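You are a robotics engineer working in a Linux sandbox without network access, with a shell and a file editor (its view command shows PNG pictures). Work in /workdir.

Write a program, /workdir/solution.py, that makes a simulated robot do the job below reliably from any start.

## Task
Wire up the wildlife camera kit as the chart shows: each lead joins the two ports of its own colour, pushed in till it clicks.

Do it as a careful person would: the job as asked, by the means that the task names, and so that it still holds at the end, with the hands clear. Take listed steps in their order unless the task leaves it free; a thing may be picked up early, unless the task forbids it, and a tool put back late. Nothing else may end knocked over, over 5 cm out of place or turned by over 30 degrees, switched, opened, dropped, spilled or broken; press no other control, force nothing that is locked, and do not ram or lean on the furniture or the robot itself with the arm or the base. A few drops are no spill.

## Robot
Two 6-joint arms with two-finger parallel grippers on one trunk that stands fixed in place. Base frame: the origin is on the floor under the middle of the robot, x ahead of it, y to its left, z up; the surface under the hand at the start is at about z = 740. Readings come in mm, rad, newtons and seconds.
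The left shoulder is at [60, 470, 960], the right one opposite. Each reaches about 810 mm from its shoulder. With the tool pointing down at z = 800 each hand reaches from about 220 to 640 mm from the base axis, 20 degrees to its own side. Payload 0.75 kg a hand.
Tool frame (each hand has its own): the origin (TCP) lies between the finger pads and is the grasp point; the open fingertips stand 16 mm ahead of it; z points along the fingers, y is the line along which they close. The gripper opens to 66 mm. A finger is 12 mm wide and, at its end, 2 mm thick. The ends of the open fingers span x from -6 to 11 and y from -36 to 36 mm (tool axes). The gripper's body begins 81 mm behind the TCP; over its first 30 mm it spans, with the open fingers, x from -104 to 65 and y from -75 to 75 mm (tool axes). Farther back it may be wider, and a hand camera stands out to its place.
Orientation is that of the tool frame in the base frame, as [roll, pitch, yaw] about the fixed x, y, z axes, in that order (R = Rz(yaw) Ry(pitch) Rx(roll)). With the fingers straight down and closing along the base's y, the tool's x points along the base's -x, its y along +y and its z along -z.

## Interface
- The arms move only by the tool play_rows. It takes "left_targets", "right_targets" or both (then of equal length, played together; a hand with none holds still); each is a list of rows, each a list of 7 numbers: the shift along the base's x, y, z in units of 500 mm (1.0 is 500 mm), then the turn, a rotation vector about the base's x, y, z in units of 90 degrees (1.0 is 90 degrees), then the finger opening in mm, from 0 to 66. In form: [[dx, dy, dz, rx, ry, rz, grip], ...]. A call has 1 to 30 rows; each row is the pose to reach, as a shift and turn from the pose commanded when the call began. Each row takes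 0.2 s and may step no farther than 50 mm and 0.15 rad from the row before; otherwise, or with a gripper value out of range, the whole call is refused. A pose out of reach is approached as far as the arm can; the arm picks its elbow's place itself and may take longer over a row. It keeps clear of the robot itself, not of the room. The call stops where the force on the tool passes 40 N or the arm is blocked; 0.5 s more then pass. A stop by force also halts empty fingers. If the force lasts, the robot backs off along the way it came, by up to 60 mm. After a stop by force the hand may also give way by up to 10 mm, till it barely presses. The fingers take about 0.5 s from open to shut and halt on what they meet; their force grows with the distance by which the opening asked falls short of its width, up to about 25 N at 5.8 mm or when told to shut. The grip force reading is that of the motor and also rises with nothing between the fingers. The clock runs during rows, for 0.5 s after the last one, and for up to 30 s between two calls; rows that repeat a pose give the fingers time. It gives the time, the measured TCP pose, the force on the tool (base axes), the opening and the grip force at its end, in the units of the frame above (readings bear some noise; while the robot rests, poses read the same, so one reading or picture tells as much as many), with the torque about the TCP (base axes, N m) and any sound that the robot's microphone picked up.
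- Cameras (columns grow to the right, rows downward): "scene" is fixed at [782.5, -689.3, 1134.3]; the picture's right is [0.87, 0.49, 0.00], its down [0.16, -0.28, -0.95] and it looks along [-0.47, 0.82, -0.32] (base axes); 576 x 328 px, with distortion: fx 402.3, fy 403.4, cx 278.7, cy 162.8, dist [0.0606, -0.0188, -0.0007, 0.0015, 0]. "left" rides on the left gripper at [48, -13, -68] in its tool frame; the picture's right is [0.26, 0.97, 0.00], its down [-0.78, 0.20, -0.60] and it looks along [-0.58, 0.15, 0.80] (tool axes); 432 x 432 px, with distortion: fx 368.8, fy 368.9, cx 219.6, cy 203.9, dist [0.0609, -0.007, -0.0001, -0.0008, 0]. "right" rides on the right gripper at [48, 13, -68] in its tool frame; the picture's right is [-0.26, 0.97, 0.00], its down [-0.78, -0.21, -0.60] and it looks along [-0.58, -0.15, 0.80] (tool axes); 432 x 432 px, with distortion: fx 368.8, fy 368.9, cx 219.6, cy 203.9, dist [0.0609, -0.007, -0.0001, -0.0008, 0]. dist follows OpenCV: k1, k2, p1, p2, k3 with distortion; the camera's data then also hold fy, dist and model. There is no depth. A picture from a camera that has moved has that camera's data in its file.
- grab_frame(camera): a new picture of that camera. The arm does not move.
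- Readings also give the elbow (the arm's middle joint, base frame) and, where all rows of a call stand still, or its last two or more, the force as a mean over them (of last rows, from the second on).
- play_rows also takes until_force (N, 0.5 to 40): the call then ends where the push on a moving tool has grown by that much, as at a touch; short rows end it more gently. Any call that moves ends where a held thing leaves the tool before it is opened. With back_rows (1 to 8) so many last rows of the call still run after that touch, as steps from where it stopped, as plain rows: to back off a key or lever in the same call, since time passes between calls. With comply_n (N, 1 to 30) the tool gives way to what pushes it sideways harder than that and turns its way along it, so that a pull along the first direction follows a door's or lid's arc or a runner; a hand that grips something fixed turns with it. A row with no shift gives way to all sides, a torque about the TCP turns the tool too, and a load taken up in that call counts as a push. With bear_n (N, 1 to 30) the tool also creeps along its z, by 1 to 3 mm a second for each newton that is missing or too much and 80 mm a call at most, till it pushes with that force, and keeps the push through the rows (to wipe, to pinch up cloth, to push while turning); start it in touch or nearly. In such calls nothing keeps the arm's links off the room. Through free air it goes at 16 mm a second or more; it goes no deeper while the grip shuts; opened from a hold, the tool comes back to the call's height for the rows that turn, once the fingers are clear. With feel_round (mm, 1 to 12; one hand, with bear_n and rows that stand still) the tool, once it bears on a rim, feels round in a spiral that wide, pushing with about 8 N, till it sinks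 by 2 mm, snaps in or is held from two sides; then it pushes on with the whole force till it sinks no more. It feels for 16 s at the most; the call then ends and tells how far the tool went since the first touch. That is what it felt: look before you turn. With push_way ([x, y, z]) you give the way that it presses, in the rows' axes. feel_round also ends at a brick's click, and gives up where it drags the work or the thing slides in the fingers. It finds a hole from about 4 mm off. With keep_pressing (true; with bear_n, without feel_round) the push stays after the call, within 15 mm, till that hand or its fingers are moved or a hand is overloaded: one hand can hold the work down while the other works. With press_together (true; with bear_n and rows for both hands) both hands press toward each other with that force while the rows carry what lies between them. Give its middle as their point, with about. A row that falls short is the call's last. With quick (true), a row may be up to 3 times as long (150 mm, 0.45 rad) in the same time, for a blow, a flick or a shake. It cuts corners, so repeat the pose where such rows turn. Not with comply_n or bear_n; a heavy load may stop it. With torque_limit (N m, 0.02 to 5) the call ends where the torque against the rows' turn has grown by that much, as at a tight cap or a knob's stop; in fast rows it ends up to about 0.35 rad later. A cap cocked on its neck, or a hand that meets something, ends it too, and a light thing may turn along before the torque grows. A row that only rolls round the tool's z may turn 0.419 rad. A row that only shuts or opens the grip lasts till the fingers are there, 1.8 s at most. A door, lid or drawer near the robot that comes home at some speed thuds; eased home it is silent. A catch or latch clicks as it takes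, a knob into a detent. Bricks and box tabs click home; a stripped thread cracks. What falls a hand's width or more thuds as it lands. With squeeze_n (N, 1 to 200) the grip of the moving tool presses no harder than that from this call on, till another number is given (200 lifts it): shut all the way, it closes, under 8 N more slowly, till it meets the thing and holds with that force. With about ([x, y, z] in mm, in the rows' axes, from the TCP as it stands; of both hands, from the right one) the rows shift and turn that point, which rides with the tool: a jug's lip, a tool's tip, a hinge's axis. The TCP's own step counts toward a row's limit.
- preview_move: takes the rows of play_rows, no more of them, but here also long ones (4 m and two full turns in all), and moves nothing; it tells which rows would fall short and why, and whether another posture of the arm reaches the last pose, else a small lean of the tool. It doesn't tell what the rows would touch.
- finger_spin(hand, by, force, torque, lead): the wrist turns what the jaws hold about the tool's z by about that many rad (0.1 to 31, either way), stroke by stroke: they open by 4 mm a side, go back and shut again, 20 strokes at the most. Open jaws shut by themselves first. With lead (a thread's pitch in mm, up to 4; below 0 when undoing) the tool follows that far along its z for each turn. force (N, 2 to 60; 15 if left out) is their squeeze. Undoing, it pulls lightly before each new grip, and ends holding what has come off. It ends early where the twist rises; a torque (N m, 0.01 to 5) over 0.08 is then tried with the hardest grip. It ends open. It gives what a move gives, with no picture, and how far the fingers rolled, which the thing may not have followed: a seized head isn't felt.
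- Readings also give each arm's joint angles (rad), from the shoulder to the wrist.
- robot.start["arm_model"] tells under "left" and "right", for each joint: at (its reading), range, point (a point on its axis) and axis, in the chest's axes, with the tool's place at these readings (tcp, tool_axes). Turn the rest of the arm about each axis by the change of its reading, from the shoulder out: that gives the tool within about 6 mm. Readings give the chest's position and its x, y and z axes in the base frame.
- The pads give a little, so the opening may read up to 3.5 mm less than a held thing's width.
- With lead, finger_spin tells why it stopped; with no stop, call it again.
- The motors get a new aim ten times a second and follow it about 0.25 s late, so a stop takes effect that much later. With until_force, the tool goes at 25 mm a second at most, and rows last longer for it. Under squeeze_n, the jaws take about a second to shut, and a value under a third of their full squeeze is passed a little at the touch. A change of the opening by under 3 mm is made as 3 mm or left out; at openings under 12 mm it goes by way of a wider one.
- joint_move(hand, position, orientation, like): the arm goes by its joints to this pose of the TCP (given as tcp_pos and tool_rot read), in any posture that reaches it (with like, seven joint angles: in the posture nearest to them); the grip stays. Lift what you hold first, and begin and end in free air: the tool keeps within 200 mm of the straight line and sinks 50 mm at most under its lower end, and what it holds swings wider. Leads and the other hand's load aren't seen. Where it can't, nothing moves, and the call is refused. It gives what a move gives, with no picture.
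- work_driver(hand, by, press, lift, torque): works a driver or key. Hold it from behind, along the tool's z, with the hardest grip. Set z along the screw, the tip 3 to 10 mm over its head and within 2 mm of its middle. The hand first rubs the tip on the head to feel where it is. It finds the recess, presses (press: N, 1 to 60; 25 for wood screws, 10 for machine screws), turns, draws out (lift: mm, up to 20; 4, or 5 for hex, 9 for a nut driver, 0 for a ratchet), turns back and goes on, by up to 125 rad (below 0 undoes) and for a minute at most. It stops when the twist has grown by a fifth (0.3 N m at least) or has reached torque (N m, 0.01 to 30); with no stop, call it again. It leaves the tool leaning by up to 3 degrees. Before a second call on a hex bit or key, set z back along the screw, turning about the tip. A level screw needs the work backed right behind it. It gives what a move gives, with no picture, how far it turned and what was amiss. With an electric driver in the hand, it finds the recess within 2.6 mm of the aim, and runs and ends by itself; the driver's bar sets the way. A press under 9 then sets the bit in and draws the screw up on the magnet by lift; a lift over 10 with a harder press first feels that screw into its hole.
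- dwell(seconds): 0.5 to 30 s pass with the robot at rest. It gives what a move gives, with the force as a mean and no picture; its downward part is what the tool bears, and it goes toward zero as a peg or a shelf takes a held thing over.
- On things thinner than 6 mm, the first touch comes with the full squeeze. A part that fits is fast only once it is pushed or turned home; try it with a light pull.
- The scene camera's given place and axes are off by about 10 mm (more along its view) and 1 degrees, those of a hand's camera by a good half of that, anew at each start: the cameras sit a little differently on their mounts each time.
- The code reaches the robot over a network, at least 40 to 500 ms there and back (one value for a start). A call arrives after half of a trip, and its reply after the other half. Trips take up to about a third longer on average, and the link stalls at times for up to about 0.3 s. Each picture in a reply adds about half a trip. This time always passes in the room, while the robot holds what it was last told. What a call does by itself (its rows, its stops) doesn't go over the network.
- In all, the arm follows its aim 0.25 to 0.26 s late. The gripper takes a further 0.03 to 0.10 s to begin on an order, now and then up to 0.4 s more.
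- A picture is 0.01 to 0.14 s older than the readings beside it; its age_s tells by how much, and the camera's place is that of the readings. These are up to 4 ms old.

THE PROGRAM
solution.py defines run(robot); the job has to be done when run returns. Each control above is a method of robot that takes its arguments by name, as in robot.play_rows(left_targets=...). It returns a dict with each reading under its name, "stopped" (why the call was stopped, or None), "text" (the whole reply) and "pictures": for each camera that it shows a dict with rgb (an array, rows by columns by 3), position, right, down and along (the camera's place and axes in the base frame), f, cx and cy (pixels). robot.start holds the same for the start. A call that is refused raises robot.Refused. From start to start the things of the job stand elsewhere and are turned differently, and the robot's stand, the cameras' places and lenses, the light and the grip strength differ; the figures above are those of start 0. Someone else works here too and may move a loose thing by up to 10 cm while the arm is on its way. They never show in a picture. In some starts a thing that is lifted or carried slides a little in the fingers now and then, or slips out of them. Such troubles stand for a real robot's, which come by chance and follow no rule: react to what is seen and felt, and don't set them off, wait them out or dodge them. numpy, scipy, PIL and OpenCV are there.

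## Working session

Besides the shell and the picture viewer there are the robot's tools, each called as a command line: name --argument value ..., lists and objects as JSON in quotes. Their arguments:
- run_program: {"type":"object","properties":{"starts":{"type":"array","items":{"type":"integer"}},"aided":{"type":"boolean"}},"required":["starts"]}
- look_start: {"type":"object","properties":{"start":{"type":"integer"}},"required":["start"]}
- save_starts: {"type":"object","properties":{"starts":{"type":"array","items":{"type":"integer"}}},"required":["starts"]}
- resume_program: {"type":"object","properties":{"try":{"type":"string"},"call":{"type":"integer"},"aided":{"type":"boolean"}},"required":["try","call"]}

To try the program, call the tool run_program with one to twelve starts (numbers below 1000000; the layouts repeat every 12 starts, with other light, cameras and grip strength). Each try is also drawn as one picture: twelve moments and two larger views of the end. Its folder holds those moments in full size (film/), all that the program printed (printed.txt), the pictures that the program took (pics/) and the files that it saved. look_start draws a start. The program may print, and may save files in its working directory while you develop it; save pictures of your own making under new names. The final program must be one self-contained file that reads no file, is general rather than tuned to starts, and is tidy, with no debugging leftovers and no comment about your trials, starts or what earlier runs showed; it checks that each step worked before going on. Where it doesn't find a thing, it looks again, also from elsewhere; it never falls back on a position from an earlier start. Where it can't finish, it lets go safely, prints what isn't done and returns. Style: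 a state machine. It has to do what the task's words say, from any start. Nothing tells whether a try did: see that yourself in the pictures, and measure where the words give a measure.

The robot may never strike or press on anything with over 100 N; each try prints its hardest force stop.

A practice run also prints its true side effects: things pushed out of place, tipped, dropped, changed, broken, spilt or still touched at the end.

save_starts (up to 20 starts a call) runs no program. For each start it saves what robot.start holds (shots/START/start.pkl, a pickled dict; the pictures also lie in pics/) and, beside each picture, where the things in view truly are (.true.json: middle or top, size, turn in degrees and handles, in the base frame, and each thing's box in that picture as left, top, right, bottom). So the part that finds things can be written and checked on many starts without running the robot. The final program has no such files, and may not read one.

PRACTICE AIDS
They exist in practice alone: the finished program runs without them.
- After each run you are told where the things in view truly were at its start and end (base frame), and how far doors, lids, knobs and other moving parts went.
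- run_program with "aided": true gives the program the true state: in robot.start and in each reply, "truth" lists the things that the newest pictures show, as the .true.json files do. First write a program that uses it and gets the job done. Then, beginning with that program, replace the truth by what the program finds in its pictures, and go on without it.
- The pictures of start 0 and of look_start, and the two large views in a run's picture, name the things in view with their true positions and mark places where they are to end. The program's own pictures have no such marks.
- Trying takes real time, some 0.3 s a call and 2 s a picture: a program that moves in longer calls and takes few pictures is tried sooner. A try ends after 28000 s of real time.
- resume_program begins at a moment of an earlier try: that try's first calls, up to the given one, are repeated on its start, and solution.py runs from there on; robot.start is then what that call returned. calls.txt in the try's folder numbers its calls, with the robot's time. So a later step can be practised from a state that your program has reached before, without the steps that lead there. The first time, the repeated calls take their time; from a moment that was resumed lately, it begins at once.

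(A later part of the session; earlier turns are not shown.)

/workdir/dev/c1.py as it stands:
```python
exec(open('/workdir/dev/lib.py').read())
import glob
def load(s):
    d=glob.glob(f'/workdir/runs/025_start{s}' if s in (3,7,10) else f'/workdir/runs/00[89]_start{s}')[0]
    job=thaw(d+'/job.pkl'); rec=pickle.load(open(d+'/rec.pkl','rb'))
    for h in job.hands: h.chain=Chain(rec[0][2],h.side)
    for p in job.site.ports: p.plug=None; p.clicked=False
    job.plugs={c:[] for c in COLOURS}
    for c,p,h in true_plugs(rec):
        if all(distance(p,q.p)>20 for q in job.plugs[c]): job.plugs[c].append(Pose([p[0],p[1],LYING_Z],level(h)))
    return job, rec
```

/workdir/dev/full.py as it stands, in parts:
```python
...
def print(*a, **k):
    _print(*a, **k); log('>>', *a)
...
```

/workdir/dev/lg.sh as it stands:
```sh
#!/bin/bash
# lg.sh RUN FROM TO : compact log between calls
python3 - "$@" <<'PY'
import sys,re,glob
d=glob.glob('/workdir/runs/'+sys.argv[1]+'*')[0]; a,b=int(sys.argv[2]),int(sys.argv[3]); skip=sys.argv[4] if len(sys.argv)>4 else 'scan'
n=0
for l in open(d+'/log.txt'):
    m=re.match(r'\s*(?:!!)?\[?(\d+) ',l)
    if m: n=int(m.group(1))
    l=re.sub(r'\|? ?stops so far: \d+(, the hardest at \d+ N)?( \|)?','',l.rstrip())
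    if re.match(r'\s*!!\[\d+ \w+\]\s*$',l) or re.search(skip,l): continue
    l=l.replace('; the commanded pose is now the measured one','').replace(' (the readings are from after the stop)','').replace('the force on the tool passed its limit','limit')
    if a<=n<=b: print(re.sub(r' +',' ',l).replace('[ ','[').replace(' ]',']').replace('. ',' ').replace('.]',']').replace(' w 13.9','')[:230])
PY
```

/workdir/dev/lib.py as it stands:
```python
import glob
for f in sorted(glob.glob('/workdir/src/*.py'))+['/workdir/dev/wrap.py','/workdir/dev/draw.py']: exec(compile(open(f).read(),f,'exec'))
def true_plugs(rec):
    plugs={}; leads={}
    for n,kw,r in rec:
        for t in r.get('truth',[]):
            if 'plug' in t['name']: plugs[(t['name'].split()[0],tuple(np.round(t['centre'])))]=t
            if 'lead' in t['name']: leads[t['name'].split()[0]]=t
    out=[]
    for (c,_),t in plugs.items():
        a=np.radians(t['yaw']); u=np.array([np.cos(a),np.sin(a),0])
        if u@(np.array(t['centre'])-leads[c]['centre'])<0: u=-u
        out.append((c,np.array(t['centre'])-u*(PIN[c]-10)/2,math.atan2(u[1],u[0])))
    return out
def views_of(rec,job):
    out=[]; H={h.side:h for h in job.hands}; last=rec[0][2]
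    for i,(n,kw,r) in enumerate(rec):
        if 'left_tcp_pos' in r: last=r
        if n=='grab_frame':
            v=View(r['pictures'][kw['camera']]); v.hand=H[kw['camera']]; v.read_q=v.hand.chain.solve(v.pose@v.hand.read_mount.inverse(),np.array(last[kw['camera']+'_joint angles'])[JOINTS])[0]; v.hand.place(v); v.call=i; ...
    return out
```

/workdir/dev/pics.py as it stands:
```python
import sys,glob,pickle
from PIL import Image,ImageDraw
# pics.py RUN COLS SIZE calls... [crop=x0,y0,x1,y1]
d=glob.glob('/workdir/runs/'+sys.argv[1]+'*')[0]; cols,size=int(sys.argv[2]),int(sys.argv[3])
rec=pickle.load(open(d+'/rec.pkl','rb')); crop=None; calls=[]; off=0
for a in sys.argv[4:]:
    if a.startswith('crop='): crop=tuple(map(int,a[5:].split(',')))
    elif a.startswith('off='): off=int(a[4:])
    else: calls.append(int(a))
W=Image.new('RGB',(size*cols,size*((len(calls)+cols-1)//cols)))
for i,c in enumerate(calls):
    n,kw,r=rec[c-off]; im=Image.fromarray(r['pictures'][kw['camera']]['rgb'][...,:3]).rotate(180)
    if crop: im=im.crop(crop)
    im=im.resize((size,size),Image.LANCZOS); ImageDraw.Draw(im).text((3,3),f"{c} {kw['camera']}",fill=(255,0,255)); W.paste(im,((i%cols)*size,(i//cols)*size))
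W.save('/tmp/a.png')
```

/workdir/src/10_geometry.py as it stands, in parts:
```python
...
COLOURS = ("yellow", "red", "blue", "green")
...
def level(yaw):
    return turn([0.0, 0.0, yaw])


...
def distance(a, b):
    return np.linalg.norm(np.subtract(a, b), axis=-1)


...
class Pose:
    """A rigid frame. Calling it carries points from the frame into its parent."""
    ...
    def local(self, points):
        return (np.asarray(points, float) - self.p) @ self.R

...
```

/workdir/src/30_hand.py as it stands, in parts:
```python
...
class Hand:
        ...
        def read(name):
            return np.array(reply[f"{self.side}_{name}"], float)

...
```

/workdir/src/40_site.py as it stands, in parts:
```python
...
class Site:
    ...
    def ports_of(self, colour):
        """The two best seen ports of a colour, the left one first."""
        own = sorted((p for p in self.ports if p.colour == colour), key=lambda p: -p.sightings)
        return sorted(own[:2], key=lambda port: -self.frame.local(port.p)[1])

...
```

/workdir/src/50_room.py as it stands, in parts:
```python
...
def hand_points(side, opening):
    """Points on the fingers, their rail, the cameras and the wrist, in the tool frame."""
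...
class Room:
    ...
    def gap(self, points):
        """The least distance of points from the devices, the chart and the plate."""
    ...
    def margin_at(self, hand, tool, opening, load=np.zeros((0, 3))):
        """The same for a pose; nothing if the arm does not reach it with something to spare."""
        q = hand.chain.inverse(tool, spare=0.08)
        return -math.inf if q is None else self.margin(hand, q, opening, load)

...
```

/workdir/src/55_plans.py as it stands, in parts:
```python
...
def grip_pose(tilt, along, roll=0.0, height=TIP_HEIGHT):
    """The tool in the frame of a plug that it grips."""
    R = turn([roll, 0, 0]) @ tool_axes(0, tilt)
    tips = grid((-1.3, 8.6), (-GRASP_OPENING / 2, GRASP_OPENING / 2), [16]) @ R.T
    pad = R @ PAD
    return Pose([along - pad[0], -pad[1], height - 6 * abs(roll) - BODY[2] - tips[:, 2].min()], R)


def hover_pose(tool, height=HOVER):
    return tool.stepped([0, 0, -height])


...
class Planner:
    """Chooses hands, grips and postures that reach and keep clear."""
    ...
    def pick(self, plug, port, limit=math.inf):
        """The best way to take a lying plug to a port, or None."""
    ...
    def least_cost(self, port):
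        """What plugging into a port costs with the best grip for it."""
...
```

```bash
cd /workdir; cat > dev/c3.py <<'E'
exec(open('/workdir/dev/c1.py').read())
def gp(tilt,along,roll,rev):
    g=grip_pose(math.radians(tilt),-along if rev else along,math.radians(roll))
    return Pose(R=level(math.pi))@g if rev else g
def quick(room,h,tool,w=25):
    if distance(tool([0,0,-200]),h.chain.shoulder)>615: return -1
    pts=tool(hand_points(h.side,w))
    if room.gap(pts)<2: return -1
    return min(room.margin_at(h,tool,w),room.margin_at(h,hover_pose(tool),w))
S=[int(a) for a in sys.argv[1:]]
for s in S:
    job,rec=load(s); site=job.site; fr=site.frame; pl=Planner(site,job.hands); room=pl.room; t=time.time()
    out=[]
    for c in COLOURS:
        ports=site.ports_of(c); line=f' {c[0]} least '+' '.join('%.1f'%pl.least_cost(p) for p in ports)
        for plug in sorted(job.plugs[c],key=lambda p:-fr.local(p.p)[1]):
            line+=f' | {plug.p[:2].round().astype(int)} d{fr.local(plug.p)[0]:.0f}'
            ks=[pl.pick(plug,p) for p in ports]
            line+=' '+'/'.join('-' if k is None else f'{k.hand.side[0]}{k.cost:.1f}' for k in ks)
            if all(k is None or k.cost>pl.least_cost(k.port)+3 for k in ks):
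                best=max((min(quick(room,h,plug@gp(tl,al,ro,rev)),12)-abs(ro)/10-abs(tl-10)/30-rev*.5,h.side[0],tl,al,ro,rev) for h in job.hands for tl in (-30,-15,0,15,30,45) for al in (-8,0,9) for ro in (0,8,-8,16,-16,24,-24) for rev in (0,1))
                line+=' <%.0f %s t%d a%d r%d v%d>'%best
        out.append(line)
    print(s,'%.0fs'%(time.time()-t)); print('\n'.join(out))
E
(python3 dev/c3.py 0 1 2 3 4 5 > /tmp/o1 &  python3 dev/c3.py 6 7 8 9 10 11 > /tmp/o2; wait); cat /tmp/o1 /tmp/o2
```

```text
0 15s
 y least 4.3 1.3 | [234 108] d-143 l10.2/r1.7 | [ 508 -197] d-166 -/r1.3
 r least 2.0 0.7 | [264 231] d-34 l3.9/l6.4 | [468  -2] d-56 l3.0/l5.4
 b least 0.7 0.7 | [225  19] d-212 r1.0/r1.0 | [ 449 -196] d-207 r0.7/r0.7
 g least 0.7 1.3 | [364 159] d-14 -/- <-1 r t15 a9 r0 v0> | [ 637 -147] d-41 -/- <-1 r t15 a9 r0 v0>
1 18s
 y least 3.8 1.9 | [291  47] d-150 l5.5/r1.9 | [ 584 -240] d-143 -/r1.9
 r least 2.0 0.7 | [282 116] d-108 l2.9/r2.4 | [ 500 -104] d-108 -/r1.5
 b least 0.7 0.7 | [244  17] d-205 r0.7/r0.7 | [ 465 -202] d-201 r0.7/r0.7
 g least 0.7 1.3 | [263 203] d-60 l7.7/- <11 l t0 a0 r0 v1> | [568 -72] d-37 -/- <9 r t15 a9 r24 v0>
2 19s
 y least 3.9 2.9 | [215 324] d-53 -/- <1 l t15 a-8 r8 v0> | [420 -27] d-154 l3.9/l2.9
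 r least 0.3 3.6 | [219 196] d-140 l2.6/l5.9 | [476  17] d-83 l0.3/l3.6
 b least 4.2 7.5 | [251  82] d-197 l5.1/l8.3 | [ 471 -137] d-195 -/- <12 r t15 a9 r0 v0>
 g least 4.8 inf | [256 239] d-84 l5.6/- | [514 -64] d-113 -/- <10 r t15 a9 r16 v0>
3 21s
 y least 1.3 0.7 | [589 175] d-87 l3.0/l2.4 | [ 343 -152] d-33 -/r11.8 <10 r t0 a-8 r16 v0>
 r least 0.7 0.7 | [449  57] d-105 l1.5/l1.5 | [ 216 -148] d-127 -/r7.3 <10 r t-30 a0 r0 v1>
 b least 0.7 2.0 | [422 141] d-182 l0.7/- | [195 -70] d-197 -/- <6 r t-30 a-8 r8 v1>
 g least 1.3 4.0 | [527  54] d-46 -/- <10 l t15 a9 r-16 v0> | [ 232 -226] d-61 r6.6/r8.0 <11 r t-15 a0 r0 v1>
4 9s
 y least 0.3 0.4 | [339 270] d-140 l0.3/l0.4 | [ 436 -129] d-37 -/r3.1
 r least 0.3 0.3 | [370  31] d-105 l2.0/r0.3 | [ 375 -279] d-96 -/r0.3
 b least 0.3 0.3 | [279  95] d-197 r0.3/r0.3 | [ 272 -215] d-199 r0.3/r0.3
 g least 0.3 1.3 | [404 130] d-72 -/- <12 l t15 a9 r0 v0> | [ 415 -277] d-55 r0.9/r2.1
5 8s
 y least 0.3 0.5 | [270 232] d-208 l0.3/l0.5 | [ 338 -172] d-141 -/r1.9
 r least 0.3 0.3 | [377 105] d-101 l0.3/r1.5 | [ 378 -205] d-101 -/r0.3
 b least 0.3 0.3 | [260 119] d-218 r1.1/r1.1 | [ 260 -191] d-219 r1.1/r1.1
 g least 0.3 1.3 | [415 176] d-63 -/- <12 l t15 a9 r0 v0> | [ 443 -233] d-36 r2.5/r3.6
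6 8s
 y least 0.9 0.3 | [278 320] d-197 l0.9/l0.3 | [326 -87] d-149 l0.9/l0.3
 r least 0.3 0.3 | [450 209] d-25 -/- <6 l t0 a9 r24 v1> | [ 450 -101] d-26 -/r9.1 <6 r t0 a9 r-24 v1>
 b least 0.3 0.3 | [274  93] d-201 l0.3/r0.3 | [ 269 -217] d-206 r2.4/r0.3
 g least 0.5 0.7 | [407 243] d-68 l2.0/- | [ 397 -167] d-78 r0.5/r0.7
7 18s
 y least 3.9 1.3 | [233  73] d-165 -/r1.5 | [ 513 -226] d-174 -/r1.3
 r least 2.1 0.7 | [249 115] d-124 l2.1/r1.5 | [ 469 -103] d-119 -/r0.7
 b least 0.7 0.7 | [205  30] d-215 r1.8/r1.8 | [ 431 -184] d-204 r0.7/r0.7
 g least 0.7 1.3 | [317 155] d-47 l12.1/- <11 l t-15 a-8 r0 v1> | [ 549 -185] d-120 r2.4/r3.0
8 15s
 y least 1.0 0.7 | [261  82] d-142 l3.6/r0.7 | [ 546 -213] d-147 -/r0.7
 r least 3.0 0.7 | [268 130] d-103 l3.9/r2.4 | [487 -90] d-102 r6.7/r1.5
 b least 0.7 0.7 | [261   1] d-199 r0.7/r0.7 | [ 493 -206] d-180 r0.7/r0.7
 g least 0.7 5.9 | [208 225] d-79 -/- <1 l t-30 a-8 r0 v1> | [526 -35] d-36 -/- <9 r t15 a9 r24 v0>
9 10s
 y least 0.3 0.5 | [308  80] d-173 l0.3/l0.5 | [ 329 -330] d-153 -/r1.9
 r least 0.3 0.3 | [401 225] d-81 l0.3/l2.4 | [382 -85] d-100 l0.7/r0.4
 b least 0.3 0.3 | [266 191] d-216 l4.4/- <12 l t15 a9 r0 v0> | [ 269 -119] d-213 r0.3/r0.3
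 g least 0.3 1.3 | [443  30] d-39 r1.6/r3.9 | [ 421 -379] d-61 -/- <11 r t30 a9 r0 v1>
10 15s
 y least 5.7 1.3 | [206 259] d-50 -/- <-1 r t15 a9 r0 v0> | [403 -90] d-153 -/r2.1
 r least 2.0 0.7 | [232 156] d-103 l3.7/l6.2 | [445 -69] d-108 l4.1/r0.7
 b least 0.7 0.3 | [269 -31] d-208 r0.7/r0.3 | [ 503 -234] d-182 r0.7/r0.3
 g least 0.3 0.7 | [314 177] d-30 l15.3/- <9 l t15 a0 r-24 v0> | [ 558 -152] d-86 r2.0/r2.4
11 12s
 y least 0.3 0.3 | [275 155] d-160 l0.3/l3.7 | [ 286 -255] d-147 -/r0.3
 r least 0.7 0.3 | [ 323 -114] d-111 r2.1/r0.3 | [ 328 -424] d-105 r2.1/r0.3
 b least 0.3 0.9 | [253  24] d-182 r2.0/r2.6 | [ 242 -285] d-191 r2.0/r2.6
 g least 0.3 1.3 | [405  52] d-30 r2.8/r4.0 | [ 404 -358] d-28 r6.1/r11.8 <6 r t-15 a9 r-24 v1>
```

```bash
cd /workdir; dev/lg.sh 024_start0 477 528 'scan' | cut -c1-170; python3 dev/pics.py 024_start0 3 420 491 494 496 498 500 526
```

```text
 477 released [-15 0 0]r[0 0 0] True
[477 2232s] choose red left
 pick yellow right [514.9 -194.4 747.4]h-48 grip [-9.9 -0 13.7]r[0 150 0] port [400.9 143.8 775.9] cost 1.3
[477 2232s] take_up yellow left
 481 track [24.4 0.6 -1.4]r[-0.1 -0 7.1] sh 1.00 n 25 rms 0.21
 485 track [-0.3 -0.1 -0.4]r[0.1 -0.2 -0.2] sh 1.00 n 43 rms 0.34
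 488 track [-0.2 -0.4 0.2]r[-0 -0.4 -0.2] sh 1.00 n 45 rms 0.31
 489 grasped [-2.8 0 15.1]r[0 -150.2 0] wanted [-1.7 0 16.8]r[0 -150 0]
 491 track [0.1 -0 0]r[0.2 0.4 0.7] sh 1.00 n 24 rms 0.56
 491 hold [-2.9 -0 15.1]r[-0.8 -149.8 0.5]
[491 2259s] carry yellow right
 493 tip [-23.7 1.8 -2.2] F [-6.4 -2.1 2.8] w 14.0
 494 track [-0.1 -0 0.2]r[-0.1 -0.2 -0.8] sh 1.00 n 23 rms 0.38
 494 hold [-2.9 -0.1 14.9]r[0.2 -150 0] w 14.0
 494 sight False [0 0 0] tip [-23.8 1.1 -2.1]
 495 tip [-23.3 -0.8 -8.7] F [-7.9 -1.9 3] w 14.0
 496 track [-0.1 -0.1 0]r[-0 -0.1 -0.5] sh 1.00 n 23 rms 0.24
 496 hold [-2.8 -0.2 14.8]r[0.8 -150 -0.2] w 14.0
 496 sight False [0 0 0] tip [-23.4 -1.2 -8.8]
 497 tip [-24.2 3.1 -4.3] F [1.1 -0 -5] w 14.0
 498 track [-0 0 0]r[-0 0 -0.2] sh 1.00 n 23 rms 0.25
 498 hold [-2.8 -0.2 14.7]r[1.1 -150 -0.3] w 14.0
 498 sight False [0 0 0] tip [-24.3 2.9 -4.3]
 499 tip [-24.6 -4.9 -2.9] F [9.7 4 -4.7] w 14.0
 500 track [-0 -0 -0]r[-0.1 0 -0.1] sh 1.00 n 23 rms 0.20
 500 hold [-2.7 -0.2 14.7]r[1.1 -150 -0.4] w 14.0
 500 sight False [0 0 0] tip [-24.6 -4.9 -3]
>> Setback in carry: the yellow port is not in sight
[500 2272s] recover yellow right
[502 2277s] free_hand yellow right
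[505 2281s] choose yellow right
 pick yellow left [332.3 75.9 748.3]h86 grip [-6.6 -0 12.8]r[0 170 0] port [236.4 307 776] cost 5.1
[509 2288s] take_up yellow right
 514 track [-2.3 0.5 0.1]r[-0 0.1 0.5] sh 1.00 n 43 rms 0.23
 516 track [0.2 0.1 -0.7]r[0.1 0.1 -0] sh 1.00 n 46 rms 0.22
 519 track [0.1 0.3 -0.1]r[0.1 -0.2 -0.2] sh 1.00 n 50 rms 0.24
 520 grasped [-3.8 -0 13.8]r[0 -170.2 0] w 14.0 wanted [-4.3 0 13.7]r[0 -170 0]
 522 track [-0 -0.1 0.3]r[0.2 -0.2 -0.3] sh 1.00 n 36 rms 0.30
 522 hold [-3.8 -0.1 13.5]r[0.5 -170.4 0.3] w 14.0
[522 2319s] carry yellow left
 524 tip [-13.2 -5.8 -5.6] F [-1.2 -5.4 -3.6] w 14.0
 525 tip [-12.5 -3.9 -5.8] F [-1.4 -4.9 -4.7] w 14.0
 526 track [0.6 0.3 -0.5]r[0.7 -0.1 0.3] sh 0.78 n 39 rms 0.45
 526 hold [-4.3 0.2 14.1]r[0.1 -170.5 1.3] w 14.0
 526 sight True [-1.5 -0.4 -0.1] tip [-10.6 -2.7 -5.8]
 entry [30 15] 4.7
[526 2328s] enter yellow left
 527 tip [-6.4 -1.4 -0.8] F [-0.9 -5.1 -3.2] w 14.0
 528 tip [-5.6 -1.1 -0.8] F [-1.2 -4.5 -4.1] w 14.0
```

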